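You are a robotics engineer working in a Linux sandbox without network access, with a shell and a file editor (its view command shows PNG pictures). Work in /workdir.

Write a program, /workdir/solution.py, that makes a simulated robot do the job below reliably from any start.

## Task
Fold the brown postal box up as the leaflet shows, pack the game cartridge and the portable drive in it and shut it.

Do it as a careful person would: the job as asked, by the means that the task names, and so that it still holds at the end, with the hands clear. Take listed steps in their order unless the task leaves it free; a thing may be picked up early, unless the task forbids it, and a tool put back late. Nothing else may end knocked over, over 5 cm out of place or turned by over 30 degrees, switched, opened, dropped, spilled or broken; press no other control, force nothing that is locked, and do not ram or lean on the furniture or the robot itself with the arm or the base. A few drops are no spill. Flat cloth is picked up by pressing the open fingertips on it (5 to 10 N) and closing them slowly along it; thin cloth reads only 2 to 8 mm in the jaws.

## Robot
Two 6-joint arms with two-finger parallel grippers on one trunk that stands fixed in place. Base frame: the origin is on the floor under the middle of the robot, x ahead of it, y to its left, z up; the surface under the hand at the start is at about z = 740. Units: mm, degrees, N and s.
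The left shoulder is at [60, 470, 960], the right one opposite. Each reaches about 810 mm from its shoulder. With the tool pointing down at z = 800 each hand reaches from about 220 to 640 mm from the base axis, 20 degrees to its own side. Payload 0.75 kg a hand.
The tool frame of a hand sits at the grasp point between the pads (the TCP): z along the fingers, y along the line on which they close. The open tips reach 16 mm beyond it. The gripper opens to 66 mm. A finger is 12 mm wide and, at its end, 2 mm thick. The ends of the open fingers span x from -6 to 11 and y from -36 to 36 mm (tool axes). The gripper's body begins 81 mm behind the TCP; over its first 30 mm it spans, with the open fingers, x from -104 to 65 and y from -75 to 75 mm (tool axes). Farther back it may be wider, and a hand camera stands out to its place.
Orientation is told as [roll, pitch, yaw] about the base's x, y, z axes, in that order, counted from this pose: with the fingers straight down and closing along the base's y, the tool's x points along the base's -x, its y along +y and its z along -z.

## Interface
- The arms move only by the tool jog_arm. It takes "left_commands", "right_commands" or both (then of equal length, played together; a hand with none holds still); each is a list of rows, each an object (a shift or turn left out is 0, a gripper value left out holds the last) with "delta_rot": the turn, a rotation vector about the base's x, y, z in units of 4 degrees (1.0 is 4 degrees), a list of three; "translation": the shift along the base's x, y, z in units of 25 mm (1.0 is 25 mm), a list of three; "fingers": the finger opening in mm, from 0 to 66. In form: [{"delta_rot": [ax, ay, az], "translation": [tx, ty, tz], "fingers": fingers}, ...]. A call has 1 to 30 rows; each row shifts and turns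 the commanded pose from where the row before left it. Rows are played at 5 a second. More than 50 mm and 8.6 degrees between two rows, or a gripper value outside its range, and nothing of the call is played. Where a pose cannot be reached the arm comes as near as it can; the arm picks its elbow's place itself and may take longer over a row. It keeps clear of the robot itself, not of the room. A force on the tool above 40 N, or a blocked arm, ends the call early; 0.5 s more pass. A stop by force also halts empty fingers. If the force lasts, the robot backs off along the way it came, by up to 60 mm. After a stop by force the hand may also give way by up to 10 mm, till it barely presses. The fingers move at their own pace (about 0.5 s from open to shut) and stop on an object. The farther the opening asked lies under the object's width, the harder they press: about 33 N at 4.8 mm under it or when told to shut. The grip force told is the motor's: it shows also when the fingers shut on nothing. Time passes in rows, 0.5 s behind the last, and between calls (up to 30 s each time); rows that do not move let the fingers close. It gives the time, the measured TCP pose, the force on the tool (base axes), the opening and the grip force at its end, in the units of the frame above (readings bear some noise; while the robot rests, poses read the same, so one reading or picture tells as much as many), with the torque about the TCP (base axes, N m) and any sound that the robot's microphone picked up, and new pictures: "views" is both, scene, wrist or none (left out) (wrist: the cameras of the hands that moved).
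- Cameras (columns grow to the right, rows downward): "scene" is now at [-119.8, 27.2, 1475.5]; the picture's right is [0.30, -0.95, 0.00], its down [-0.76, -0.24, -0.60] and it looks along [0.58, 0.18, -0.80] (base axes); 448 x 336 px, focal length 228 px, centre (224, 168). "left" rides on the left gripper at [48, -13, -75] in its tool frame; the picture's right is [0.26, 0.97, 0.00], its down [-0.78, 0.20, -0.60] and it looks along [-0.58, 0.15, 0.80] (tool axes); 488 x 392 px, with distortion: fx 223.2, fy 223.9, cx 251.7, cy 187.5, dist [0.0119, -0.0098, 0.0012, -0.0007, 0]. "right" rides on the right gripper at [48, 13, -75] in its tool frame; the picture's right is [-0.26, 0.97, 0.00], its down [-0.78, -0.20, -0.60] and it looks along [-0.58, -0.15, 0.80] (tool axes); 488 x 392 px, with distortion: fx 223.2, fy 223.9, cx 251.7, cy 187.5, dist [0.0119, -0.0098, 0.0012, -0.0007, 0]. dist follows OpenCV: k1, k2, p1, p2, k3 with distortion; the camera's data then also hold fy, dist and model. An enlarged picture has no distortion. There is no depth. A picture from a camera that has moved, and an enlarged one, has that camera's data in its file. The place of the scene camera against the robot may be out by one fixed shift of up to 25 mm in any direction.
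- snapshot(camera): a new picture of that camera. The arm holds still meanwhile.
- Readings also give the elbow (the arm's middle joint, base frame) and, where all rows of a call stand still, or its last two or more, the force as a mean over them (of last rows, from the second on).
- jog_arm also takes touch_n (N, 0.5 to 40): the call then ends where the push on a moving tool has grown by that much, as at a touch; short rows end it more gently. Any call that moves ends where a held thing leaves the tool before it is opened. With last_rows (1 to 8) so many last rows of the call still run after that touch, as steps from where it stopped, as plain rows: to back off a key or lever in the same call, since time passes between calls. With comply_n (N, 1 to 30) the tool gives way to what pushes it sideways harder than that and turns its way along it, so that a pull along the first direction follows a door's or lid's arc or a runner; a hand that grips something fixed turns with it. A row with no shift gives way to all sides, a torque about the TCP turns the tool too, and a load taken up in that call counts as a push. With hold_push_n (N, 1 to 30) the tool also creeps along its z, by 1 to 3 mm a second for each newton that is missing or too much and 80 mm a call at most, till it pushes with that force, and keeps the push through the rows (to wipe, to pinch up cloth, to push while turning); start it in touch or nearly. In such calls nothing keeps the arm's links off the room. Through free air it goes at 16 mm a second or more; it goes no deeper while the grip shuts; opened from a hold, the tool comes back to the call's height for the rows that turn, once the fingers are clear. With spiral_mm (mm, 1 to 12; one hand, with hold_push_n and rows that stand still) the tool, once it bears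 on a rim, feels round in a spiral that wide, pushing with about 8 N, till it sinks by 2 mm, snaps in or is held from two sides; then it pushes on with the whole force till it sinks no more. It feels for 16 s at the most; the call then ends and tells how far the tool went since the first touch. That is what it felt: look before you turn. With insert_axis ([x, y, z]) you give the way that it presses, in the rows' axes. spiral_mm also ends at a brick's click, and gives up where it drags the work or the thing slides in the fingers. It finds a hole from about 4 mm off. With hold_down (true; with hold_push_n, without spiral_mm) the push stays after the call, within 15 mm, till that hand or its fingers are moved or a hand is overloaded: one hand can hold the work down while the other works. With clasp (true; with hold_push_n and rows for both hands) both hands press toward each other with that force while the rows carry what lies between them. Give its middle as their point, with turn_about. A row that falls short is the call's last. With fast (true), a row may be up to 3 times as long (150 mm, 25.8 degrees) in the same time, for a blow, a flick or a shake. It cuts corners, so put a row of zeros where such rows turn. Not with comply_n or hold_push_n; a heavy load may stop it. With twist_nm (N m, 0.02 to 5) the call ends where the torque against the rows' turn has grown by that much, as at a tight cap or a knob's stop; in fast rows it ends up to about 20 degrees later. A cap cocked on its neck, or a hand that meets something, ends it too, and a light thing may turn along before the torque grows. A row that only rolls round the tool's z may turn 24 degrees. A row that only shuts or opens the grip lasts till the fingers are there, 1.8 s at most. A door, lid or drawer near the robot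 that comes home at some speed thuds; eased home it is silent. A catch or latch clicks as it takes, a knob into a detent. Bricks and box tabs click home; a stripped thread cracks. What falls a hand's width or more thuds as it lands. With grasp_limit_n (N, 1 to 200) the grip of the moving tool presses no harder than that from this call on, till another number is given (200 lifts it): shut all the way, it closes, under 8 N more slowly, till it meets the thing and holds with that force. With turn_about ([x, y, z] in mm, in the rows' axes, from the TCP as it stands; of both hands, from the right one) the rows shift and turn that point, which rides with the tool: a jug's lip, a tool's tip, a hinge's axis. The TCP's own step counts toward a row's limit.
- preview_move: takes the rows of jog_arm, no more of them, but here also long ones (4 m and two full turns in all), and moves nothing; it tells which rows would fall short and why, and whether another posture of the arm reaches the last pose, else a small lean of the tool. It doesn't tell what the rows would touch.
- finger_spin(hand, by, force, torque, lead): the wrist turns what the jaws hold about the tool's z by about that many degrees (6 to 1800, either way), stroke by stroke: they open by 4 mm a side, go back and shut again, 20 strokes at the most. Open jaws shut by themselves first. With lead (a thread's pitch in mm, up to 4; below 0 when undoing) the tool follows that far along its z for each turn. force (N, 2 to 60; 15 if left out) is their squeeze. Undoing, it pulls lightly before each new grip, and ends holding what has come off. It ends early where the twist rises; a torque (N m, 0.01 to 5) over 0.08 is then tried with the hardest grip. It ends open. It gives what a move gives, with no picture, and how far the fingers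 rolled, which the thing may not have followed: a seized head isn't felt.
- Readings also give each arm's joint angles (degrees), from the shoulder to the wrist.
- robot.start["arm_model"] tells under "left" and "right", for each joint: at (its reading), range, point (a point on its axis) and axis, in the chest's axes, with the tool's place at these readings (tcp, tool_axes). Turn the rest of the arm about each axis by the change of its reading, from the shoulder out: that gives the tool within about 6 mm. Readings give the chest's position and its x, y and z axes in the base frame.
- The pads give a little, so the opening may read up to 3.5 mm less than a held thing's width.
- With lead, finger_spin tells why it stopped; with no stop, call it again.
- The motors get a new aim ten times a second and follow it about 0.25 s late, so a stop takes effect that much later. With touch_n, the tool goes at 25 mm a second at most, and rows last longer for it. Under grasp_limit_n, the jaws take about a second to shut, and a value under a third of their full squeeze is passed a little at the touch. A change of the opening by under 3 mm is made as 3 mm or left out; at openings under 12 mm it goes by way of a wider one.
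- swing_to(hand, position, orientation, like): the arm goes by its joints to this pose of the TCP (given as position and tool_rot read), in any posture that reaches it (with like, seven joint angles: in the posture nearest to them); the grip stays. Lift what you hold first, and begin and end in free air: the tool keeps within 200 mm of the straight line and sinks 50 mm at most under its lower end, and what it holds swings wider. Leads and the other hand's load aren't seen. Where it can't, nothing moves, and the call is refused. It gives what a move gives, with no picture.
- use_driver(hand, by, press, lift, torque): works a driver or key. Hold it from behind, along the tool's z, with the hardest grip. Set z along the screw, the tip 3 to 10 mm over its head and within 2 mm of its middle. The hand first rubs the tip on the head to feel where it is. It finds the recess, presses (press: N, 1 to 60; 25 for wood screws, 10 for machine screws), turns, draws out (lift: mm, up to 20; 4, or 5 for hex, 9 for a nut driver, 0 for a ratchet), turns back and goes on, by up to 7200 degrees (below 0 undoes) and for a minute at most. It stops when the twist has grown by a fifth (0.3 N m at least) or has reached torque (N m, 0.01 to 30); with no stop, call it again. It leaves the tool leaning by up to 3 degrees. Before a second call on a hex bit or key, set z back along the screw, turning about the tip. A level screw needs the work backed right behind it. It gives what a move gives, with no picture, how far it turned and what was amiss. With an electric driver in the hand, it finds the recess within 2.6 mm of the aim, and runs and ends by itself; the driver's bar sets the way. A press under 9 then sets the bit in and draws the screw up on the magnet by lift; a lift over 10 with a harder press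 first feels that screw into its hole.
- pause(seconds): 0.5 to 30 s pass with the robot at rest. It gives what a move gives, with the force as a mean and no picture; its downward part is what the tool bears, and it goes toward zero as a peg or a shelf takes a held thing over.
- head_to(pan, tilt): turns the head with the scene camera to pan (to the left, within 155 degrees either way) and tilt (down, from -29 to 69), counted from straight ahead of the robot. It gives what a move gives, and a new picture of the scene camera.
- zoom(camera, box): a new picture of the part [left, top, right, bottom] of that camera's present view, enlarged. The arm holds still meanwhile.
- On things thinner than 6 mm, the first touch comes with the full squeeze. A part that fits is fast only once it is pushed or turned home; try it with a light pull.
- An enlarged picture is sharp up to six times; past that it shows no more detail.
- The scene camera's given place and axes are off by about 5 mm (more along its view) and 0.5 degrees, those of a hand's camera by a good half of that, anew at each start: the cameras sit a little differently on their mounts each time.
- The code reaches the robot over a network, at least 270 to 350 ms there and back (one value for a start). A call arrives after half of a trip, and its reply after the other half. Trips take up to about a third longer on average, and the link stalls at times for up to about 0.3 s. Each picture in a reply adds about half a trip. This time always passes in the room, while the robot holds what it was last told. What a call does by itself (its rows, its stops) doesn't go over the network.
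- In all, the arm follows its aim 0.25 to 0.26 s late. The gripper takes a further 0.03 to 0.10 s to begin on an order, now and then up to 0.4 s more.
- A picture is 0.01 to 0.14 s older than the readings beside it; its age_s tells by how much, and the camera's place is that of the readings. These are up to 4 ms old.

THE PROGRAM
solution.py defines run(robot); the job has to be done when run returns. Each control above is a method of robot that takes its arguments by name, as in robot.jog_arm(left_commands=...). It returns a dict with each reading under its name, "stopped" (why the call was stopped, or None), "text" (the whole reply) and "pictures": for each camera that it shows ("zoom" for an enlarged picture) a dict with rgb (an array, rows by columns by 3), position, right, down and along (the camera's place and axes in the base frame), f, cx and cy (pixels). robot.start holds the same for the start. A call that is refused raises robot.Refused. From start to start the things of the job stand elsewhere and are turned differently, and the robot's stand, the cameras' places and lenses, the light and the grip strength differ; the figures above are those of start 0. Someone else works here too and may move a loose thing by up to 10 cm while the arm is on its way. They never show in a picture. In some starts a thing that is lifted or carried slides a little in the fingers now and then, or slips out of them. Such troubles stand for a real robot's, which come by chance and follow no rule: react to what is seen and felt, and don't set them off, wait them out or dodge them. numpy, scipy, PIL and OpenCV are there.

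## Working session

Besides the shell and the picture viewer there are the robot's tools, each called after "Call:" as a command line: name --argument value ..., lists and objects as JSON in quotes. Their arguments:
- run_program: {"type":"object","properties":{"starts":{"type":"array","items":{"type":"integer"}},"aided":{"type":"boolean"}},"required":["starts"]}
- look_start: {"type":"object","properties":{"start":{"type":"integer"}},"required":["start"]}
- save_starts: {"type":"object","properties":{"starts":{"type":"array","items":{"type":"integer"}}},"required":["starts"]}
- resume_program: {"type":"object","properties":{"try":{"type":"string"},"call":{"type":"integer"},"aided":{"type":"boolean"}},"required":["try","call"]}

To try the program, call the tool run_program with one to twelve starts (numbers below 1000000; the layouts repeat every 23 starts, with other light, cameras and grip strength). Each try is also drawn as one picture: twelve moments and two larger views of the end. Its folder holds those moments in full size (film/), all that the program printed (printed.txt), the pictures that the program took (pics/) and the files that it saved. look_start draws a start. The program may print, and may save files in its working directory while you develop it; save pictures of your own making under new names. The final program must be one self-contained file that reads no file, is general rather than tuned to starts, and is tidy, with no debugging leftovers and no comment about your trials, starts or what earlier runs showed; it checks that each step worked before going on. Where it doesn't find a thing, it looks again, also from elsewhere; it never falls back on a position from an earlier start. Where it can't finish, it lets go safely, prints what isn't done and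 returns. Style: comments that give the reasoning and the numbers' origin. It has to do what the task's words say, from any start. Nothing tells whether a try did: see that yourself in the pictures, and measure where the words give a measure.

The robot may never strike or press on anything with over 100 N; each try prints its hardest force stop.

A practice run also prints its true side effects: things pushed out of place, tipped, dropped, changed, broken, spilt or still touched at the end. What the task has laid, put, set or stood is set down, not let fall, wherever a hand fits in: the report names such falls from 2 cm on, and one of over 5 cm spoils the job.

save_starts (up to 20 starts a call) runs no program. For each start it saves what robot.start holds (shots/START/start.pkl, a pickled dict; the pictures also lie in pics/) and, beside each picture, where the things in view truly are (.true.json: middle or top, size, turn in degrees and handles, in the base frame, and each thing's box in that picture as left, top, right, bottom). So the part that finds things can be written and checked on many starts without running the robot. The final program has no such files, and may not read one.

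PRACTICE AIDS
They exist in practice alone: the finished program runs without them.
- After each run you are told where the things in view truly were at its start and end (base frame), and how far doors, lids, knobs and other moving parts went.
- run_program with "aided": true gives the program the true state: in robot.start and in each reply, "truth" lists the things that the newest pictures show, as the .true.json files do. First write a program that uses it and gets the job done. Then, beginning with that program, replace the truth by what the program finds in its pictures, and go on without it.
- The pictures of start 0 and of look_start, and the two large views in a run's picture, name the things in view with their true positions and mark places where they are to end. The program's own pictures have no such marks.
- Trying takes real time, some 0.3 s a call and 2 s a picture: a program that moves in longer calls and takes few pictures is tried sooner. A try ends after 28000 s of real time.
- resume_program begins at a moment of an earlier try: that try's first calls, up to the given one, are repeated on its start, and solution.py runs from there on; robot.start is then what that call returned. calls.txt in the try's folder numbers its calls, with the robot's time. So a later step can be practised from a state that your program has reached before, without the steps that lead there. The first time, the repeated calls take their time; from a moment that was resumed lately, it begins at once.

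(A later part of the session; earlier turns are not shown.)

```bash
cd /workdir && cat dev/kin.py dev/ctl.py
```

```text
DOWN=np.diag([-1.,1.,-1.])
def from_rpy(rpy): return Rot.from_euler('xyz',rpy,degrees=True).as_matrix()@DOWN
def turn_between(A,B): return Rot.from_matrix(B@A.T).as_rotvec(degrees=True)
SHOULDER={'left':np.array([60,470,960.]),'right':np.array([60,-470,960.])}
FLANGE=np.array([[0,0,1],[0,1,0],[-1,0,0.]])
UPPER=np.hypot(60,300); FORE=300.; HAND=199.7
def _rx(a): c,s=np.cos(np.radians(a)),np.sin(np.radians(a)); return np.array([[1,0,0],[0,c,-s],[0,s,c]])
def _ry(a): c,s=np.cos(np.radians(a)),np.sin(np.radians(a)); return np.array([[c,0,s],[0,1,0],[-s,0,c]])
def _rz(a): c,s=np.cos(np.radians(a)),np.sin(np.radians(a)); return np.array([[c,-s,0],[s,c,0],[0,0,1]])
def joints_of(reply,hand):
    q=np.delete(np.array(reply[hand+'_joint angles'],float),2)
    if hand=='left': q[[0,3,5]]*=-1
    return q
def forward(hand,q):
    p=SHOULDER[hand].copy(); R=_rz(q[0]); A=[R[:,2]]; P=[p]
    for turn,ax,a,d in ((_ry,1,q[1],[60,0,300]),(_ry,1,q[2]-90,[200,0,0]),(_rx,0,q[3],[100,0,0]),(_ry,1,q[4],[104.7,0,0]),(_rx,0,q[5],[95,0,0])):
        A.append(R[:,ax]); P.append(p); R=R@turn(a); p=p+R@d
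    return p,R@FLANGE,np.array(A),np.array(P)
def arm_jacobian(hand,q):
    p,_,A,P=forward(hand,q); return np.r_[np.cross(A,p-P).T*np.pi/180,A.T]
def inverse(hand,p,R,near):
    w=p-HAND*R[:,2]-SHOULDER[hand]; r=np.hypot(w[0],w[1]); L=min(np.hypot(r,w[2]),UPPER+FORE-0.01)
    q0=np.degrees(np.arctan2(w[1],w[0]))
    lift=np.arctan2(w[2],r)+np.arccos((UPPER**2+L*L-FORE**2)/(2*UPPER*L))
    q1=np.degrees(np.arctan2(300,60)-lift)
    bend=np.degrees(np.arccos((L*L-UPPER**2-FORE**2)/(2*UPPER*FORE)))
    q2=bend+90-np.degrees(np.arctan2(300,60))
    M=(_rz(q0)@_ry(q1+q2-90)).T@R@FLANGE.T
    q4=np.degrees(np.arccos(np.clip(M[0,0],-1,1))); q3=np.degrees(np.arctan2(M[1,0],-M[2,0])); q5=np.degrees(np.arctan2(M[0,1],M[0,2]))
    options=[np.array([q0,q1,q2,q3,q4,q5]),np.array([q0,q1,q2,q3+180,-q4,q5+180])]
    options=[(q+180)%360-180 for q in options]
    return min(options,key=lambda q:abs(q-near)@[1,1,1,3,1,1])
import re
FRICTION=np.array([0.25,0.55,0.42,0.1,0.1,0.15])
LOWER=np.array([-175,-104,2,-175,-105,-175.]); UPPER_END=np.array([175,70,178,175,126,175.]); UP=np.array([0,0,1.])
STIFFNESS=np.array([0.9,4.6,4.2,0.18,0.65,0.18])
TIP=np.array([3.2,0,16.])
BODY=np.array([(x,y,z) for x in (-104,65) for y in (-75,75) for z in (-81,-111)],float)
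class Halted(Exception): pass
def tool_axes(point,close):
    z=unit(point); y=unit(np.asarray(close,float)-z*(z@close)); return np.c_[np.cross(y,z),y,z]
def tcp_for(tip,R,side=0,opening=0):
    return np.asarray(tip,float)-R@(TIP+[0,side*opening/2,0])
def blend(a,b,t):
    return a[0]+t*(b[0]-a[0]),rotv(t*turn_between(a[1],b[1]))@a[1]
class Hand:
    pressing=False
    def __init__(s,name,reply):
        s.name=name; s.offset=np.zeros(6); s.shift=np.zeros(3); s.local=np.zeros(6); s.mount=nominal_mount(name)
        s.read(reply); s.cmd=s.told; s.bias=np.array([0,-0.8,-0.3,0,0,0]); s.sense=np.zeros(6); s.goal=s.q.copy(); s.grip=66.
    def read(s,reply):
        s.told=np.array(reply[s.name+'_position'],float),from_rpy(reply[s.name+'_tool_rot'])
        s.q=joints_of(reply,s.name); q=inverse(s.name,*s.told,s.q)
        if abs(q-s.q).max()<0.6: s.q=(s.q+q)/2
        s.opening=reply[s.name+'_gripper_width']; s.force=np.array(reply[s.name+'_ft_force']); s.squeeze=reply[s.name+'_gripper_force']
    def pose_at(s,q):
        p,R,_,_=forward(s.name,q+s.offset); return p+s.shift+s.local[:3],rotv(s.local[3:])@R
    @property
    def pose(s): return s.pose_at(s.q)
    def tip(s,side=0):
        p,R=s.pose; return p+R@(TIP+[0,side*s.opening/2,0])
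    def joints_for(s,p,R,near=None):
        near=s.q if near is None else near
        return inverse(s.name,p-s.shift-s.local[:3],rotv(-s.local[3:])@R,near+s.offset)-s.offset
    def path(s,poses):
        qs=[]; q=np.array([0,20,100,0,60,0.])
        for i,(p,R,*_) in enumerate(poses):
            q=s.joints_for(p,R,q)
            if q[4]<0: q=(q*[1,1,1,1,-1,1]+[0,0,0,180,0,180]+180)%360-180
            if np.linalg.norm(s.pose_at(q)[0]-p)>0.5: q=q*np.nan
            qs.append(q)
        return np.array(qs)
    def ease(s,poses):
        qs=s.path(poses)
        if np.isnan(qs).any() or (len(qs)>1 and abs(np.diff(qs[:,[3,5]],axis=0)).max()>150): return -99
        body=np.concatenate([BODY@R.T+p for p,R,*_ in poses]); x,y,z=body.T
        room=min((z-TABLE).min(),np.maximum(x-205,z-855).min(),(615-y).min())
        return min((qs-LOWER).min(),(UPPER_END-qs).min(),qs[:,4].min()-15,qs[:,2].min()-20,room)
    def spring(s,q,force,at):
        J=arm_jacobian(s.name,q+s.offset); F=np.asarray(force,float)
        return (J[:3].T@F*180/np.pi+J[3:].T@np.cross(at-s.pose_at(q)[0],F))/1000/STIFFNESS
    def false_force(s,a,b):
        qa,qb=s.path([a,b]); J=arm_jacobian(s.name,qa)*np.r_[[180/np.pi/1000]*3,1,1,1][:,None]
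        return -np.linalg.solve(J.T,FRICTION*STIFFNESS*np.sign(qb-qa))[:3]
    def rows(s,qs,grips,springs):
        rows=[]; prev=s.q
        for q,g,spring in zip(qs,grips,springs):
            if rows or spring is not None and s.pressing: step=(q-(prev if rows else s.goal))/0.1
            else: step=np.sign(q-prev)*np.maximum(abs(q-prev)-0.06,0)/0.08
            s.sense=np.clip(s.sense+step,-1,1); prev=q; s.pressing=spring is not None and abs(spring).max()>0.3
            p,R,_,_=forward(s.name,q+s.bias+FRICTION*s.sense*(0.7 if s.pressing else 1)+(0 if spring is None else spring))
            d,w=p-s.cmd[0],turn_between(s.cmd[1],R); k=min(1,49/(np.linalg.norm(d)+1e-9),8.5/(np.linalg.norm(w)+1e-9)); d,w=d*k,w*k
            s.cmd=(s.cmd[0]+d,rotv(w)@s.cmd[1]); row={'translation':(d/25).tolist(),'delta_rot':(w/4).tolist()}
            if g is not None: row['fingers']=s.grip=float(np.clip(g,0,66))
            rows.append(row)
        s.goal=prev
        return rows
    def learn(s,gain=0.5):
        s.bias=np.clip(s.bias+gain*np.clip(s.goal-s.q,-1,1),-2.5,2.5)
class Rig:
    def __init__(s,robot):
        s.robot=robot; s.heard=[]; s.calls=0; s.hands={n:Hand(n,robot.start) for n in('left','right')}; s.left,s.right=s.hands['left'],s.hands['right']; s.last=robot.start
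    def call(s,name,**k):
        r=getattr(s.robot,name)(**k); s.calls+=1
        if r.get('heard'): s.heard.append(str(r['heard']))
        if 'left_position' in r:
            for h in s.hands.values(): h.read(r)
            s.last=r
        return r
    def clicks(s): return ' '.join(s.heard).count('click')
    def play(s,hand,qs,grips=None,learn=True,springs=None,carrying=False,**k):
        springs=springs or [None]*len(qs)
        grips=[None]*len(qs) if grips is None else list(grips); i=0
        while i<len(qs):
            part=slice(i,i+30); final=i+30>=len(qs)
            r=s.call('jog_arm',**{hand.name+'_commands':hand.rows(qs[part],grips[part],springs[part])},**{a:b for a,b in k.items() if final or a!='views'})
            trouble=r['stopped'] or next((f'{a}: {b}' for a,b in r.items() if 'out of reach' in a),None)
            if trouble:
                hand.cmd=hand.told; hand.sense[:]=0; hand.pressing=False; row=re.search(r'row (\d+)',trouble)
                if carrying or 'left the tool' not in trouble or not row: raise Halted(trouble)
                log('   slipped on',row[1]); i+=max(int(row[1])-1,1)
            else:
                i+=30
                if learn: hand.learn()
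        return r
    def follow(s,hand,poses,grips=None,**k):
        qs=[]; springs=[]; q=hand.q
        for p,R,*push in poses:
            q=hand.joints_for(p,R,q); qs.append(q); springs.append(hand.spring(q,*push) if push else None)
        return s.play(hand,qs,grips,springs=springs,**k)
    def line(s,hand,p,R=None,grip=None,step=25,turn=6,**k):
        a=hand.pose; b=(np.asarray(p,float),a[1] if R is None else R)
        n=int(max(np.linalg.norm(b[0]-a[0])/step,np.linalg.norm(turn_between(a[1],b[1]))/turn))+1
        return s.follow(hand,[blend(a,b,(i+1)/n) for i in range(n)],[grip]*n,**k)
    def swing(s,hand,p,R,grip=None,**k):
        q=hand.path([(np.asarray(p,float),R)])[0]
        if np.isnan(q).any(): raise Halted('pose out of reach')
        for n in range(1,120):
            qs=np.linspace(hand.q,q,n+1); P=[forward(hand.name,x)[:2] for x in qs]
            if all(np.linalg.norm(b[0]-a[0])<36 and np.linalg.norm(turn_between(a[1],b[1]))<7.2 for a,b in zip(P,P[1:])): break
        return s.play(hand,qs[1:],[grip]*n,**k)
    def sync(s,hand):
        p,R=hand.cmd; q=hand.q.copy()
        if hand.name=='left': q[[0,3,5]]*=-1
        s.call('swing_to',hand=hand.name,position=p.tolist(),orientation=Rot.from_matrix(R@DOWN.T).as_euler('xyz',degrees=True).tolist(),like=np.insert(q,2,0).tolist())
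    def settle(s,hand,p,R,tol=1.0,tries=3):
        for _ in range(tries):
            if np.linalg.norm(hand.pose[0]-p)<tol: break
            s.follow(hand,[(p,R)])
    def wrist_view(s,hand,reply=None):
        reply=reply or s.call('snapshot',camera=hand.name)
        v=View(reply['pictures'][hand.name]); p,R=hand.pose
        v.p,v.R,v.anchor=p+R@hand.mount[0],R@hand.mount[1],p.copy(); hide_fingers(v,p,R,hand.opening)
        return v
    def calibrate(s,hand,box,poses,free_box):
        seen=[]
        for p,R in poses:
            s.swing(hand,p,R,grip=66); r=s.call('snapshot',camera=hand.name)
            if not seen:
                *hand.mount,quality,_=calibrate_mount(hand.name,r['pictures'][hand.name],hand.opening)
            v=s.wrist_view(hand,r); first=not seen
            _,info=fit([v],box,np.zeros(6),np.zeros(len(NAMES)),[12,12,12,4,4,4] if first else [4,4,4,2,2,2],(45,30,18,10,5,3) if first else (20,10,5,3))
            seen.append((hand.q.copy(),v.anchor,v.R@hand.mount[1].T,np.hypot(info['sd'][-6:],[.4,.4,.4,.15,.15,.15])))
            x=np.r_[hand.offset,hand.shift]; prior=np.array([1,1,1,2.5,2.5,2.5,15,15,15.])
            for _ in range(3):
                H=np.diag(1/prior**2); g=-x/prior**2
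                for q,p,R,sd in seen:
                    pf,Rf,_,_=forward(hand.name,q+x[:6]); J=np.c_[arm_jacobian(hand.name,q+x[:6]),np.eye(6)[:,:3]]/sd[:,None]
                    e=np.r_[p-pf-x[6:],turn_between(Rf,R)]/sd; H+=J.T@J; g+=J.T@e
                x=x+np.linalg.solve(H,g)
            hand.offset,hand.shift=x[:6],x[6:]
            hand.local[:]=0; log('cal',hand.name,info['n'],info['share'],x,e*sd)
    def look(s,hand,box,box_sd=(2,2,1),q_sd=None,radii=(14,8,4,3),cam_sd=(1,1,1,.4,.4,.4),tag=''):
        v=s.wrist_view(hand); qs=np.zeros(len(NAMES))
        for n,sd in (q_sd or {}).items(): qs[IDX[n]]=sd
        new,info=fit([v],box,[box_sd[0],box_sd[1],0,0,0,box_sd[2]],qs,cam_sd,radii)
        hand.local+=info['x'][-6:]
        show(tag,v,new,info); s.info=info
        return new
```

```bash
cd /workdir && head -c 29000 dev/fold.py
```

```text
def sind(a): return np.sin(np.radians(a))
def cosd(a): return np.cos(np.radians(a))
def wrap(a): return (a+180)%360-180
FLOOR=2.5
# crease: place along it, the panel and point of the free edge, how far inside the anchor finger may stand, last gap
FOLDS={'side-':(0,'side-',(-134.6,0),30,152),'side+':(0,'side+',(134.6,0),30,152),
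       'top':(0,'inner',(0,-163.4),32,175),'front':(0,'top',(0,-119.1),20,0),
       'wing-':(185,'wing-',(-121.7,185),26,148),'wing+':(185,'wing+',(121.7,185),26,148),'flap':(0,'flap',(0,269.4),32,172)}
class Crease:
    """Hand poses across a flat-lying crease: u runs outward over the panel, z up from the table."""
    def __init__(s,box,name,flip=1,tilt=0):
        Rs,ps=box.frames(); k=IDX[name]; j=PARENT[k]; along,panel,point,s.most,s.over=FOLDS[name]
        s.name,s.flip,s.tilt=name,flip,tilt
        a=Rs[j]@AXIS[k]; s.a=unit(a*[1,1,0]); s.u=np.cross(UP,s.a)
        s.o=Rs[j]@(PIVOT[k]+abs(AXIS[k])*along)+ps[j]; s.o[2]=TABLE
        s.edge=s.local(box.at(panel,(*point,-HALF_T))); mid=s.local(box.at(panel,(*point,0)))-[0,HALF_T]
        s.length=np.linalg.norm(mid); s.angle=np.degrees(np.arctan2(mid[1],mid[0]))
    def at(s,box): return Crease(box,s.name,s.flip,s.tilt)
    def pose(s,u,z,lean,opening,press=None,inward=0,share=0):
        c=s.u*cosd(lean)+UP*sind(lean); R=tool_axes(rotv(c*s.tilt)@(s.u*sind(lean)-UP*cosd(lean)),c*s.flip)
        low=-4.75*np.sign(R[2,0])*min(1,abs(s.tilt)/3); foot=s.o+s.u*(u-2.8)+UP*z
        p=foot-R@(TIP+[low,-s.flip*(opening/2+2.8),0])
        return (p,R) if press is None else (p,R,-UP*press-s.u*inward,foot+c*opening*share)
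    def outer(s,u,z,lean,opening,inward=0,press=0):
        p,R=s.pose(u+2.8-(opening+2.8)*cosd(lean),z-(opening+2.8)*sind(lean),lean,opening)
        return p,R,-s.u*inward-UP*press,s.o+s.u*u+UP*z
    def local(s,P): return np.array([(P-s.o)@s.u,P[2]-TABLE])
def best_crease(hand,box,name,u0,last_lean,fussy):
    options=[Crease(box,name,f,t) for f in (1,-1) for t in (0,-12,12,-22,22)]
    ease=[hand.ease([c.pose(u0,FLOOR,a,g) for a,g in zip(np.linspace(-3.5,last_lean,4),(66,60,55,45))]+[c.pose(u0,60,0,66)]) for c in options]
    k=int(np.argmax([min(e,12)-abs(c.tilt)*fussy-(50 if e<0 else 0) for c,e in zip(options,ease)])); return options[k],ease[k]
def travel(rig,p,R,grip,height=850):
    L=rig.left; here,now=L.pose
    if np.linalg.norm(here-p)>70 or np.linalg.norm(turn_between(now,R))>40:
        if here[2]<height-5: rig.line(L,[*here[:2],height])
        rig.swing(L,[*p[:2],max(height,p[2])],R,grip=grip,grasp_limit_n=200); rig.sync(L)
    rig.line(L,p,R,grip=grip,step=18,grasp_limit_n=200)
def let_go(rig,c,u0,lean,height):
    L=rig.left; gs=np.linspace(L.opening,66,int((66-L.opening)/7)+3)[1:]
    rig.follow(L,[c.pose(u0,FLOOR,lean,g,6) for g in gs]+[c.pose(u0,4+height*t,lean*(1-t*t),66) for t in np.linspace(0.1,1,10)],list(gs)+[66]*10,learn=False,grasp_limit_n=200)
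def prise(rig,box,name,attempt=0):
    L=rig.left; c=Crease(box,name); length=c.length; u0=-6; level=-np.degrees(3.4/(length-u0)); N=19; S=(14,17,12)[attempt%3]
    flat=c.edge[1]<3.5
    c,ease=best_crease(L,box,name,u0,45,1.0 if flat else 0.25); last=45
    if flat and c.tilt:
        c2,ease2=best_crease(L,box,name,u0,30,1.0)
        if abs(c2.tilt)<abs(c.tilt): c,ease,last=c2,ease2,30
    if ease<0: raise Halted('out of reach')
    high=75 if name=='front' else 30+c.edge[1]; g=66 if name=='front' else min(66,length-u0+6)
    travel(rig,*c.pose(u0,high,level,g),g); box=see(rig,box,{name:5},'above'); c=c.at(box)
    if name=='front': u0=max(c.local(box.at('inner',(0,-163.4,-HALF_T)))[0]-3,c.edge[0]+1)+2-66
    for z in (17,9): rig.line(L,*c.pose(u0,z,level,g),step=5)
    rig.follow(L,[c.pose(u0,z,level,g,f,0,0.5) for z,f in ((5,0),(FLOOR,0),(FLOOR,3),(FLOOR,N/2),(FLOOR,N-2))],learn=False); tips(c,'down')
    u0=c.local(L.tip(-c.flip))[0]; span=c.edge[0]-u0
    rig.follow(L,[c.pose(u0,FLOOR,level,span,N-2,1,0.5)]*4,[0]*4,learn=False,grasp_limit_n=6.5); tips(c,'close')
    u0=min(c.local(L.tip(-c.flip))[0],-3); g=L.opening
    leans=np.r_[level,level,level+(30-level)*np.linspace(0,1,7)[1:]**1.3,np.arange(37.5,last+1,7.5)]; shares=np.r_[0.5,0.25,0*leans[2:]]
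    ff=L.false_force(c.pose(u0,FLOOR,14,g),c.pose(u0,FLOOR,15,g))[2]
    rig.follow(L,[c.pose(u0,FLOOR,a,g-3*max(a,0)/30,N-0.15*ff,1.5,share) for a,share in zip(leans,shares)],[0]*len(leans),learn=False,grasp_limit_n=S); tips(c,'lift')
    held=L.squeeze>3 and L.opening>length-14; out='%.1f>%.1f/%.1f'%(g,L.opening,L.squeeze)
    if held: rig.call('pause',seconds=3)
    let_go(rig,c,u0,last,high+10); box[name]=(0.64*last-7 if held else 3)
    box=see(rig,box,{name:10},'prised'); log('RES',name,'S',S,'tilt',c.tilt,'HELD' if held else 'LOST',last,out,'rest %.1f'%c.at(box).angle)
    return box
def fold_over(rig,box,name,hold=8):
    L=rig.left; c=Crease(box,name); u0=max(c.edge[0]+3-66,-c.most)
    c,ease=best_crease(L,box,name,u0,45,0.25); log(name,'over flip',c.flip,'tilt',c.tilt,'ease',ease)
    if ease<0: raise Halted('out of reach')
    high=80 if name=='front' else c.edge[1]+12; top=c.pose(u0,high,0,66)
    if np.linalg.norm(turn_between(L.pose[1],top[1]))>8 or np.linalg.norm(L.pose[0]-top[0])>45:
        travel(rig,*top,66); box=see(rig,box,{name:5},'again'); c=c.at(box); u0=max(c.edge[0]+3-66,-c.most)
    for z in (high,8): rig.line(L,*c.pose(u0,z,0,66),step=8)
    rig.follow(L,[c.pose(u0,z,0,66,f) for z,f in ((5,0),(FLOOR,0),(FLOOR,3),(FLOOR,6),(FLOOR,10))],learn=False); tips(c,'press')
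    u0=c.local(L.tip(-c.flip))[0]; leans=np.linspace(0,45,11)
    slant=np.degrees(np.arcsin(np.minimum((c.edge[1]-2-u0*sind(leans))/c.length,1))); slant=np.minimum(slant,max(slant[0],58))
    if name=='front': slant=np.minimum(slant,93-leans)
    gs=np.minimum(c.length*cosd(slant)-u0*cosd(leans)-0.0875*c.edge[1]+1.5*sind(slant)-2*leans/45,64)
    rig.follow(L,[c.pose(u0,FLOOR,0,gs[0],12)]*3,[gs[0]-5]*3,learn=False,grasp_limit_n=5)
    rig.follow(L,[c.pose(u0,FLOOR,a,g,12,1) for a,g in zip(leans[1:],gs[1:])],gs[1:]-3,learn=False); tips(c,'lean %.0f %.1f'%(slant[-1],gs[-1]))
    done=slant[-1]>49 and name!='flap'
    if done:
        gs=np.linspace(min(L.opening,gs[-1]+2),6,8)[1:]
        for part,force in ((gs[:2],7),(gs[2:],13)):
            rig.follow(L,[c.pose(u0,FLOOR,45,max(g,10),12,1) for g in part],part,learn=False,grasp_limit_n=force); tips(c,'shut %.1f'%part[-1])
            if L.opening>part[-1]+9: done=False; break
    rig.call('pause',seconds=hold if done or name=='front' else 1); let_go(rig,c,u0,45,75 if name in('front','top') else 55); box[name if name!='top' else 'inner']=88 if done else 50
    return see(rig,box,{name:10},'folded')
def flatten(rig,box,force=24):
    L=rig.left; flat=lambda b:folded(b,front=0); u0=-45
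    c,ease=best_crease(L,flat(box),'top',u0,35,0.25)
    travel(rig,*c.pose(u0,70,0,66),66); box=see(rig,box,{'inner':5},'again'); c=c.at(flat(box))
    rig.line(L,*c.pose(u0,8,0,66),step=8)
    rig.follow(L,[c.pose(u0,z,0,66,f) for z,f in ((5,0),(FLOOR,0),(FLOOR,3),(FLOOR,6),(FLOOR,10))],learn=False); tips(c,'press')
    u0=c.local(L.tip(-c.flip))[0]
    def across(angle,radius=31):
        u,z=7+radius*cosd(angle)+1.5*sind(angle)-u0,radius*sind(angle)-1.5*cosd(angle)-2.5
        return np.degrees(np.arctan2(z,u)),min(np.hypot(u,z),66)
    start=box['top']+box['inner']; way=[across(a) for a in np.linspace(start-3,165,14)]
    way=[(a,66) for a in np.linspace(0,way[0][0],6)[1:-1]]+way
    rig.follow(L,[c.pose(u0,FLOOR,a,g,12,0.5) for a,g in way],[g for a,g in way],learn=False,grasp_limit_n=200,views='scene'); tips(c,'over')
    g=L.opening
    rig.follow(L,[c.pose(u0,FLOOR,a,g,f,0,share) for a,f,share in ((12,14,0.4),(8,17,0.7),(4,20,1),(0,force,1),(-3,force,1))],learn=False,views='scene'); tips(c,'flatten')
    rig.call('pause',seconds=5)
    way=[(8,g,14,0.5)]+[(*across(a),10,0) for a in np.linspace(162,95,9)]+[(a,66,8,0) for a in (24,16,8,0)]
    rig.follow(L,[c.pose(u0,FLOOR,a,g,f,0,share) for a,g,f,share in way]+[c.pose(u0,z,0,66) for z in (4,10,22,38,55,75)],[w[1] for w in way]+[66]*6,learn=False)
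    box['top'],box['inner']=10,92
    return see(rig,box,{'top':5,'inner':10},'flattened')
def facing(box,name):
    c=Crease(box,name); return np.degrees(np.arccos(c.u@unit((c.o-SHOULDER['left'])*[1,1,0])))
def prise_score(hand,box,name):
    c,ease=best_crease(hand,box,name,-6,45,0.6); psi=facing(box,name)
    return min(ease,12)-0.6*abs(c.tilt)-max(60-psi,0)-0.1*max(psi-146,0)
def raise_panel(rig,box,name,rest):
    for attempt in range(7):
        angle=Crease(box,name).angle
        if angle>rest: return box
        try: box=prise(rig,box,name,attempt) if angle<15 else fold_over(rig,box,name)
        except Halted as e: box=recover(rig,box,e)
    raise Halted('not raised')
def recover(rig,box,e):
    log('RES halted',e); L=rig.left; rig.line(L,L.pose[0]+[0,0,6],grip=66,grasp_limit_n=200); rig.line(L,L.pose[0]+[0,0,70]); return see(rig,box,{},'halted')
def turned(box,point,turn):
    b=box.copy(); P=box.at('base',point); T=rotv(box.R@turn); b.R=T@box.R; b.p=P+T@(box.p-P); return b
def wall_pose(box,name,flip,z=27):
    c=Crease(box,name); R=tool_axes(-UP,c.u*flip)
    return tcp_for(c.o+UP*z+c.u*3,R),R
def moved(box,goal,t):
    b=box.copy(); mid=np.array([0,50,0.]); b.R=rotv([0,0,t*wrap(goal.yaw-box.yaw)])@box.R
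    b.p=(1-t)*(box.p+box.R@mid)+t*(goal.p+goal.R@mid)-b.R@mid; return b
def drag(rig,box,goal):
    L=rig.left
    for _ in range(3):
        if np.linalg.norm((box.p-goal.p)[:2])<22 and abs(wrap(box.yaw-goal.yaw))<9: break
        options=[(n,f,e) for n in ('side-','side+') if box[n]>65 for f in (1,-1) for e in (1,0.6)]
        score=[min(L.ease([wall_pose(moved(box,goal,t),n,f) for t in np.linspace(0,e,7)]),10)+5*e for n,f,e in options]
        name,flip,end=options[int(np.argmax(score))]; log('drag',name,flip,end,max(score))
        travel(rig,*wall_pose(box,name,flip,75),36); box=see(rig,box,{name:5},'wall')
        for z in (52,27): rig.line(L,*wall_pose(box,name,flip,z),step=9)
        rig.follow(L,[wall_pose(box,name,flip)]*3,[0]*3,grasp_limit_n=25)
        n=int(max(np.linalg.norm(box.p-goal.p)/10,abs(wrap(box.yaw-goal.yaw))/3.5)*end)+3
        new=moved(box,goal,end)
        rig.follow(L,[wall_pose(moved(box,goal,t),name,flip,31) for t in np.linspace(0,end,n)]+[wall_pose(new,name,flip,z) for z in (29,27)],learn=False)
        rig.follow(L,[wall_pose(new,name,flip,z) for z in (27,27,27,40,58,75)],[36]*6,grasp_limit_n=200)
        box=see(rig,new,{name:5},'dragged')
    return box
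def ear_pose(box,name,angle,flip,depth=11,radius=34):
    b=box.copy(); b[name]=angle; Rs,ps=b.frames(); k=IDX[name]; sx=1 if name[-1]=='+' else -1; sy=np.sign(PIVOT[k][1])
    R=tool_axes(-sx*Rs[k][:,0],flip*Rs[k][:,2])
    return tcp_for(Rs[k]@[sx*(132.6-depth),sy*(60.7+radius),0]+ps[k],R),R
def fold_ear(rig,box,name,over):
    L=rig.left; t=box[name]; sy=np.sign(PIVOT[IDX[name]][1])
    ease,flip=max((L.ease([ear_pose(box,name,a,f) for a in np.linspace(t,over,6)]),f) for f in (1,-1))
    if ease<0: raise Halted('out of reach')
    travel(rig,*ear_pose(box,name,t,flip,-40),30); box=see(rig,box,{name:5},'ear'); t=box[name]
    for d in (-8,11): rig.line(L,*ear_pose(box,name,t,flip,d),step=8)
    rig.follow(L,[ear_pose(box,name,t,flip)]*3,[0]*3,grasp_limit_n=20)
    pitched=turned(box,(0,sy*60.7,0),[4*sy,0,0]); pitched.p[2]-=1
    rig.follow(L,[ear_pose(pitched,name,a,flip) for a in np.r_[t,np.linspace(t,over,25)]],learn=False)
    rig.call('pause',seconds=7)
    rig.follow(L,[ear_pose(pitched if a>110 else box,name,a,flip) for a in np.linspace(over,92,10)[1:]],learn=False)
    rig.follow(L,[ear_pose(box,name,92,flip,d) for d in (11,11,11,0,-15,-30,-45)],[24]*7,grasp_limit_n=200); box[name]=85
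    return see(rig,box,{name:10},'eared')
def folded(box,**angles):
    b=box.copy()
    for name,angle in angles.items(): b[name]=angle
    return b
def shifted(pose,by): return (pose[0]+by,*pose[1:])
def tip_forward(rig,box,over=88):
    L=rig.left
    def pose(box,name,flip,a,depth=37):
        b=turned(folded(box,**{'side'+name[-1]:90}),(0,-64,0),[a,0,0]); b.p[2]+=min(a/10,1)
        return ear_pose(b,name,90,flip,depth,28)
    ease,name,flip=max((L.ease([pose(box,n,f,a) for a in np.linspace(0,over,9)]),n,f) for n in ('back ear-','back ear+') for f in (1,-1)); log('tip',ease,name,flip)
    if ease<0: raise Halted('out of reach')
    travel(rig,*ear_pose(box,name,box[name],flip,-40,28),30); box=see(rig,box,{name:5},'ear')
    for d in (-8,35): rig.line(L,*ear_pose(box,name,box[name],flip,d,28),step=9)
    rig.follow(L,[ear_pose(box,name,box[name],flip,35,28)]*4,[0]*4,grasp_limit_n=200); log('  held',L.opening)
    way=np.linspace(0,over,25)
    for part in (way[:7],way[7:13],way[13:]):
        rig.follow(L,[pose(box,name,flip,a,35) for a in part],learn=False,views='scene'); log('  tipped',part[-1],L.opening,L.force,truth())
    rig.call('pause',seconds=5)
    rig.follow(L,[pose(box,name,flip,a,35) for a in np.r_[np.linspace(over,4,20)[1:],2,0]],learn=False)
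    rig.follow(L,[pose(box,name,flip,0,d) for d in (35,35,35,22,5,-15,-30,-45)],[26]*8,grasp_limit_n=200); box['front']=47
    return see(rig,box,{'front':10},'tipped')
def rim_pose(box,flip,short=2):
    Rs,ps=box.frames(); k=IDX['top']; R=tool_axes(Rs[k][:,1],flip*Rs[k][:,2])
    return tcp_for(Rs[k]@[0,-112.1-short,0]+ps[k],R),R
def bend_top(rig,box,goal,over=44):
    L=rig.left
    def way(box):
        rest=folded(box,front=50,top=20)
        out=[folded(box,front=a) for a in np.linspace(box['front'],90,10)]+[folded(box,front=90,top=a) for a in np.linspace(box['top'],over,11)[1:]]
        back=[folded(box,front=90-40*t,top=over+t*(20-over)) for t in np.linspace(0,1,13)[1:]]
        n=int(max(np.linalg.norm(box.p-goal.p)/10,abs(wrap(box.yaw-goal.yaw))/3.5))+3
        return out,back+[moved(rest,goal,t) for t in np.linspace(0,1,n)]
    ease,flip=max((L.ease([rim_pose(b,f) for b in sum(way(box),[])[::3]]),f) for f in (1,-1)); log('bend',ease,flip)
    if ease<0: raise Halted('out of reach')
    travel(rig,*rim_pose(box,flip,80),34,880); box=see(rig,box,{'front':5},'rim'); out,back=way(box)
    for d in (55,2): rig.line(L,*rim_pose(box,flip,d),step=9)
    rig.follow(L,[rim_pose(box,flip)]*4,[0]*4,grasp_limit_n=200); log('  held',L.opening)
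    for part in (out[:10],out[10:15],out[15:]):
        rig.follow(L,[rim_pose(b,flip) for b in part],learn=False,views='scene'); log('  bent',L.opening,L.force,truth())
    rig.call('pause',seconds=3)
    rig.follow(L,[rim_pose(b,flip) for b in back],learn=False)
    rig.follow(L,[rim_pose(back[-1],flip,d) for d in (2,2,2,15,35,55,70,80)],[34]*8,grasp_limit_n=200)
    return see(rig,back[-1],{'front':10,'top':10},'bent')
def roll_front(rig,box):
    L=rig.left; free={'front':10,'top':10}; g=44; high=86
    ease,flip=max((L.ease([Crease(box,'front',f).pose(u,z,0,g) for u,z in ((70,110),(50,high),(-80,high),(-60,15),(0,15))]),f) for f in (1,-1)); c=Crease(box,'front',flip)
    rim=lambda:c.local(box.at('inner',(0,-163.4,-HALF_T)))
    u,z=rim(); travel(rig,*c.pose(u+14,z+12,0,g),g,860); rig.line(L,*c.pose(u+14,high-6,0,g),step=9)
    u+=4
    for _ in range(3):
        was=box.p.copy(); rig.follow(L,[c.pose(u-d,high-6+d/8,0,g) for d in np.linspace(-5,40,10)]); box=see(rig,box,free,'pushed')
        c=c.at(box); u=c.local(L.tip(-flip))[0]-5
        if np.linalg.norm(box.p-was)<32: break
    def arc(centre,radius,a): return centre[0]-radius*sind(a)+HALF_T*cosd(a),centre[1]+radius*cosd(a)+HALF_T*sind(a)
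    def lean_on(u,z,a,f,g):
        p,R=c.pose(u+2.8*np.clip((90-a)/20,-0,1),z,0,g); return p,R,-f*(c.u*cosd(a)+UP*sind(a)),c.o+c.u*u+UP*z
    way=[lean_on(x,high,0,1,g) for x in np.arange(u,4,-6)]+[lean_on(*arc((0,49.6),38,a),a,np.interp(a,[0,30],[2,6]),g) for a in np.linspace(6,96,16)]
    rig.follow(L,way[:-8],learn=False,views='scene'); tips(c,'lean')
    rig.follow(L,way[-8:],learn=False,views='scene'); tips(c,'level')
    way=[]
    for a in np.linspace(102,130,8):
        u,z=arc((-7,49),34,a); gap=min(g,1.0-u+np.interp(a,[102,120],[3,0])); way.append(((*c.pose(u,z,0,gap),-UP*7*sind(a),c.o+c.u*u+UP*z),gap))
    rig.follow(L,[w[0] for w in way],[w[1] for w in way],learn=False,views='scene'); tips(c,'roll')
    gap=L.opening
    rig.follow(L,[c.pose(3-gap,h,5*t,gap,f) for t,h,f in zip(np.linspace(0,1,7),np.linspace(z-2,5,7),(7,7,7,7,6,5,3))],learn=False,views='scene'); tips(c,'down')
    gs=np.linspace(gap,8,10)[1:]
    rig.follow(L,[c.pose(2-x,5,5,x,2) for x in np.r_[gs,8,8]],np.r_[gs-2,0,0],learn=False,views='scene',grasp_limit_n=200); tips(c,'in')
    rig.heard.clear()
    for attempt in range(3):
        seat(rig,c)
        if attempt or rig.clicks(): break
    box=unhand(rig,c,box)
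    for attempt in range(3):
        box=press_top(rig,box)
        if rig.clicks(): break
        c=c.at(box); travel(rig,*c.pose(-18.3,75,0,30),30); rig.line(L,*c.pose(-18.3,16,0,30),step=9); seat(rig,c); box=unhand(rig,c,box)
    log('RES latch',rig.clicks(),attempt,brief('front','top','inner'))
    return box
def seat(rig,c):
    L=rig.left; mid=lambda z,g,f=0:c.pose(-3.3-g/2,z,0,g,f,0,0.5)
    rig.follow(L,[mid(z,22) for z in (8,10,15,17)],[22]*4,learn=False,grasp_limit_n=200)
    rig.follow(L,[mid(17,10)]*6,[0]*6,learn=False,grasp_limit_n=9)
    for limit in (9,12,8):
        rig.follow(L,[mid(9,10,f) for f in (4,8)+(10,)*6],[0]*8,learn=False,views='scene',grasp_limit_n=limit); tips(c,'seat %d %d'%(limit,rig.clicks()))
        if rig.clicks()>1: break
def unhand(rig,c,box):
    L=rig.left; z=c.local(L.tip())[1]
    way=[(-16,z,20),(-24,z+3,30),(-34,z+8,44),(-44,z+14,60),(-47,z+24,66),(-47,z+40,66),(-44,75,66),(-40,90,66)]
    rig.follow(L,[c.pose(u,z,0,g) for u,z,g in way],[g for u,z,g in way],grasp_limit_n=200)
    return see(rig,folded(box,front=90,top=90,inner=90),{'front':5,'top':5,'inner':5},'rolled')
def press_top(rig,box,forces=(10,20),u=-4.5):
    L=rig.left
    def pose(box,flip,z,press=None):
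        c=Crease(box,'front'); R=tool_axes(-UP,c.a*flip); P=c.o+c.u*u+UP*z
        return (tcp_for(P,R),R) if press is None else (tcp_for(P,R),R,-UP*press,P)
    ease,flip=max((L.ease([pose(box,f,z) for z in (90,45)]),f) for f in (1,-1)); c=Crease(box,'front')
    travel(rig,*pose(box,flip,85),60); box=see(rig,box,{'front':5,'top':5,'inner':5},'press'); c=c.at(box)
    rig.line(L,*pose(box,flip,60),step=9)
    rig.follow(L,[pose(box,flip,z) for z in (56,53)],learn=False)
    for f in forces:
        rig.follow(L,[pose(box,flip,52,f)]*4,learn=False,views='scene'); log('   press',f,c.local(L.tip()),L.force,brief('front',*WATCH))
    rig.follow(L,[pose(box,flip,52,f) for f in (15,5)]+[pose(box,flip,z) for z in (55,62,75,90)],learn=False)
    return see(rig,box,{'front':5,'top':5,'inner':5},'pressed')
def peek(rig,box):
    L=rig.left; R=tool_axes(-UP-0.2*box.R[:,1],box.R[:,0]); R=R if R[:,0]@box.R[:,1]>0 else R*[-1,-1,1]
    travel(rig,tcp_for(box.at('base',(47,-15,62)),R),R,66); v=rig.wrist_view(L); u,w=v.project(box.at('base',(47,-55,5)))
    rig.call('zoom',camera='left',box=[int(u-50),int(w-40),int(u+50),int(w+40)]); log('peek',truth())
def item_pose(x,y,yaw,z):
    R=tool_axes(-UP,np.array([-sind(yaw),cosd(yaw),0])); return tcp_for([x,y,z],R),R
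def pull_closer(rig,item):
    L=rig.left; at=np.array([item[0],item[1],TABLE+16]); out=(at-SHOULDER['left'])*[1,1,0]; far=np.linalg.norm(out); out/=far
    R=tool_axes(out*sind(35)-UP*cosd(35),np.cross(UP,out)); end=at-out*(far-545)
    def pose(P,z,press=None):
        foot=P+UP*z; p=tcp_for(foot+R[:,0]*4.75*np.sign(R[2,0]),R)
        return (p,R) if press is None else (p,R,-UP*press,foot)
    travel(rig,*pose(at,40),26); rig.line(L,*pose(at,5),step=8)
    rig.follow(L,[pose(at,0,f) for f in (0,3,6)]+[pose(P,0,6) for P in np.linspace(at,end,12)]+[pose(end,z) for z in (5,15,40)],learn=False)
    return (*end[:2],item[2])
def pack(rig,box,name,item,width,across):
    L=rig.left
    def grips(item): return max((L.ease([item_pose(item[0],item[1],item[2]+f,z) for z in (830,745)]),f) for f in (0,180))
    if grips(item)[0]<0: item=pull_closer(rig,item)
    turn=grips(item)[1]; travel(rig,*item_pose(item[0],item[1],item[2]+turn,810),66); item=see_item(rig,name,item)
    x,y,yaw=item[0],item[1],item[2]+turn
    for z in (768,745): rig.line(L,*item_pose(x,y,yaw,z),step=10)
    rig.follow(L,[item_pose(x,y,yaw,745)]*5,[0]*5,grasp_limit_n=25); low=L.tip()[2]-TABLE; log('gripped',L.opening,L.squeeze,low)
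    X,Y,_=box.at('base',(across,3,0))
    ease,yaw2=max((L.ease([item_pose(X,Y,box.yaw+f,z) for z in (830,748)]),box.yaw+f) for f in (90,270))
    rig.line(L,*item_pose(x,y,yaw,815),step=15); rig.swing(L,*item_pose(X,Y,yaw2,815)); log('carried',L.opening)
    for z in (800,757): rig.line(L,*item_pose(X,Y,yaw2,z),step=8)
    rig.line(L,*item_pose(X,Y,yaw2,TABLE+low+2.5),step=4)
    rig.follow(L,[item_pose(X,Y,yaw2,TABLE+low+z) for z in (2.5,2.5,2.5,10,25,45,70)],[width+6]*7,grasp_limit_n=200)
    return see(rig,box,{},'packed')
def front_grip(box,flip,z=18):
    R=tool_axes(-box.R[:,2],flip*box.R[:,1]); return tcp_for(box.at('base',(0,-60.5,z)),R),R
def raise_back(rig,box,over=95):
    L=rig.left
    def tipped(a): b=turned(box,(0,64,0),[-a,0,0]); b.p[2]+=min(a/5,1.5); return b
    ease,flip=max((L.ease([front_grip(tipped(a),f) for a in np.linspace(0,over,8)]),f) for f in (1,-1)); log('back',ease,flip)
    if ease<0: raise Halted('out of reach')
    travel(rig,*front_grip(box,flip,90),40); box=see(rig,box,{},'back')
    for z in (58,18): rig.line(L,*front_grip(box,flip,z),step=9)
    rig.follow(L,[front_grip(box,flip)]*4,[0]*4,grasp_limit_n=200); log('  held',L.opening)
    rig.follow(L,[front_grip(tipped(a),flip) for a in np.linspace(0,over,25)[1:]],learn=False,views='scene'); log('  tipped',L.opening,L.force,truth())
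    rig.call('pause',seconds=7)
    rig.follow(L,[front_grip(tipped(a),flip) for a in np.r_[np.linspace(over,4,20)[1:],2,0]],learn=False)
    rig.follow(L,[front_grip(box,flip,z) for z in (18,18,18,30,50,70,90)],[40]*7,grasp_limit_n=200); box['back']=45
    return see(rig,box,{'back':10},'backed')
def vee(box,flip,a=28,b=28,lean=None,opening=None,press=0,on='lid'):
    rear=box.at('lid',(0,230.2-a,-HALF_T)); front=box.at('flap',(0,230.2+b,-HALF_T)); chord=front-rear; ahead=-box.R[:,1]
    if lean is None: lean=np.degrees(np.arctan2(chord[2],chord@ahead))
    if opening is None: opening=min(np.linalg.norm(chord),66)
    R=tool_axes(-UP*cosd(lean)+ahead*sind(lean),(ahead*cosd(lean)+UP*sind(lean))*flip)
    p=tcp_for(rear,R,-flip,opening) if on=='lid' else tcp_for(front,R,flip,opening)
    return (p,R,-UP*press,rear+chord/2),opening
def between(knots,n):
    k=np.array(knots,float); t=k[:,0]+k[:,1]; return np.array([np.interp(np.linspace(t[0],t[-1],n),t,c) for c in k.T]).T
def go(rig,way,tag,under=0,**k):
    L=rig.left; rig.follow(L,[w[0] for w in way],[w[1]-under for w in way],learn=False,views='scene',**k)
    log('   lid',tag,L.pose[0]-way[-1][0][0],L.force,'%.1f'%way[-1][1],L.opening,L.squeeze,brief('back','lid','flap'))
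WALL_Y=649
def lid_at(box,total,flap):
    back=np.interp(total,[150,158,166,176],[90,88,88,90]); return folded(box,back=back,lid=total-back,flap=flap)
def shut_lid(rig,box,over=112,ajar=150):
    L=rig.left
    def lifting(box,flip):
        b0,l0,f0=box['back'],box['lid'],box['flap']; met=folded(box,back=80,lid=7,flap=80); (_,R,*_),span=vee(met,flip); last=np.degrees(np.arcsin(flip*R[2,1]))
        out=[vee(folded(box,back=x,lid=y,flap=z),flip,lean=a,opening=span,on='flap') for x,y,z,a in between([(b0,l0,f0,15),(max(58,b0+3),l0+2,f0+10,35),(80,7,80,last)],18)]
        return out+[vee(folded(box,back=x,lid=y,flap=z),flip) for x,y,z in between([(80,7,80),(85,9,100),(89,14,over)],13)[1:]]
    ease,flip=max((L.ease([w[0] for w in lifting(box,f)[::6]]+[vee(folded(box,back=88,lid=l,flap=over),f)[0] for l in (50,77)]),f) for f in (1,-1)); log('shut',ease,flip)
    behind=lambda d,z:shifted(lifting(box,flip)[0][0][:2],box.R[:,1]*d+UP*z)
    travel(rig,*behind(20,35),43,930); box=see(rig,box,{'back':5,'lid':5,'flap':5},'behind'); flap=box['flap']
    rig.line(L,*behind(10,0),step=10); way=lifting(box,flip)
    for i in (0,6,12): go(rig,way[i:i+6],'lift')
    for i in range(18,30,3): go(rig,way[i:i+3],'fold',1)
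    way=[vee(folded(box,back=90,lid=l,flap=over),flip) for l in np.linspace(14,ajar-90,21)[1:]]
    for i in range(0,20,5): go(rig,way[i:i+5],'carry',1)
    box=see(rig,lid_at(box,ajar,over),{'back':3,'lid':5,'flap':5},'ajar'); checkpoint('ajar',box=box)
    if box['flap']<97:
        level=180-ajar-flap/2; span=vee(lid_at(box,ajar,flap),flip)[1]; now=180-ajar-over/2
        go(rig,[vee(lid_at(box,ajar,flap),flip,lean=a,opening=g) for a,g in zip(np.r_[np.linspace(now,20,10),20,20],np.r_[np.linspace(L.opening,span,10),span,span])],'over')
        box=see(rig,lid_at(box,ajar,flap),{'back':3,'lid':5,'flap':5},'ajar'); flap=box['flap']
        go(rig,[vee(lid_at(box,ajar,flap),flip,lean=a) for a in np.linspace(20,level,5)[1:]]+[vee(lid_at(box,t,flap+5),flip) for t in (152,154,156,158)],'land')
        goal=Box(box.p[0],WALL_Y-66,0); start=lid_at(box,158,flap+12)
        way=[vee(moved(start,goal,t),flip) for t in np.linspace(0,1,30)]
        for i in (0,10,20): go(rig,way[i:i+10],'push')
        box=moved(start,goal,1); over=104
        for f in (80,over):
            box=see(rig,box,{'back':3,'lid':5,'flap':5},'wall')
            way=[vee(lid_at(box,157,x),flip) for x in np.linspace(box['flap'],f,8)]
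            for i in (0,4): go(rig,way[i:i+4],'fold')
        box=see(rig,box,{'back':3,'lid':5,'flap':5},'wall'); ajar=157
    total=ajar
    for end in (160,165):
        go(rig,[vee(lid_at(box,t,over),flip) for t in np.linspace(total,end,int((end-total)/2)+2)[1:]],end,1); total=end
    (p,R,*_),span=vee(lid_at(box,165,over),flip); lean=180-165-over/2
    way=[vee(lid_at(box,t,90),flip,lean=np.interp(t,[165,167,174,180],[lean,lean*0.7,-4,0]),opening=np.interp(t,[165,168,174],[span,span+5,52]),press=np.interp(t,[165,170],[1,3])) for t in np.linspace(165,180,13)[1:]]
    for i in (0,3,6,9): go(rig,way[i:i+3],'in')
    done=lid_at(box,180,90); span=52
    go(rig,[vee(done,flip,lean=0,opening=span,press=4)]*3,'down')
    rig.call('pause',seconds=10); p,R=vee(done,flip,lean=0,opening=span)[0][:2]
    rig.follow(L,[(p+UP*z,R) for z in (0,3,10,25,45,70,100)],learn=False,views='scene'); log('RES lid',truth())
    return see(rig,done,{'back':5,'lid':5},'shut')
```

```bash
cd /workdir && tail -c +29001 dev/fold.py
```

```text
(no output)
```

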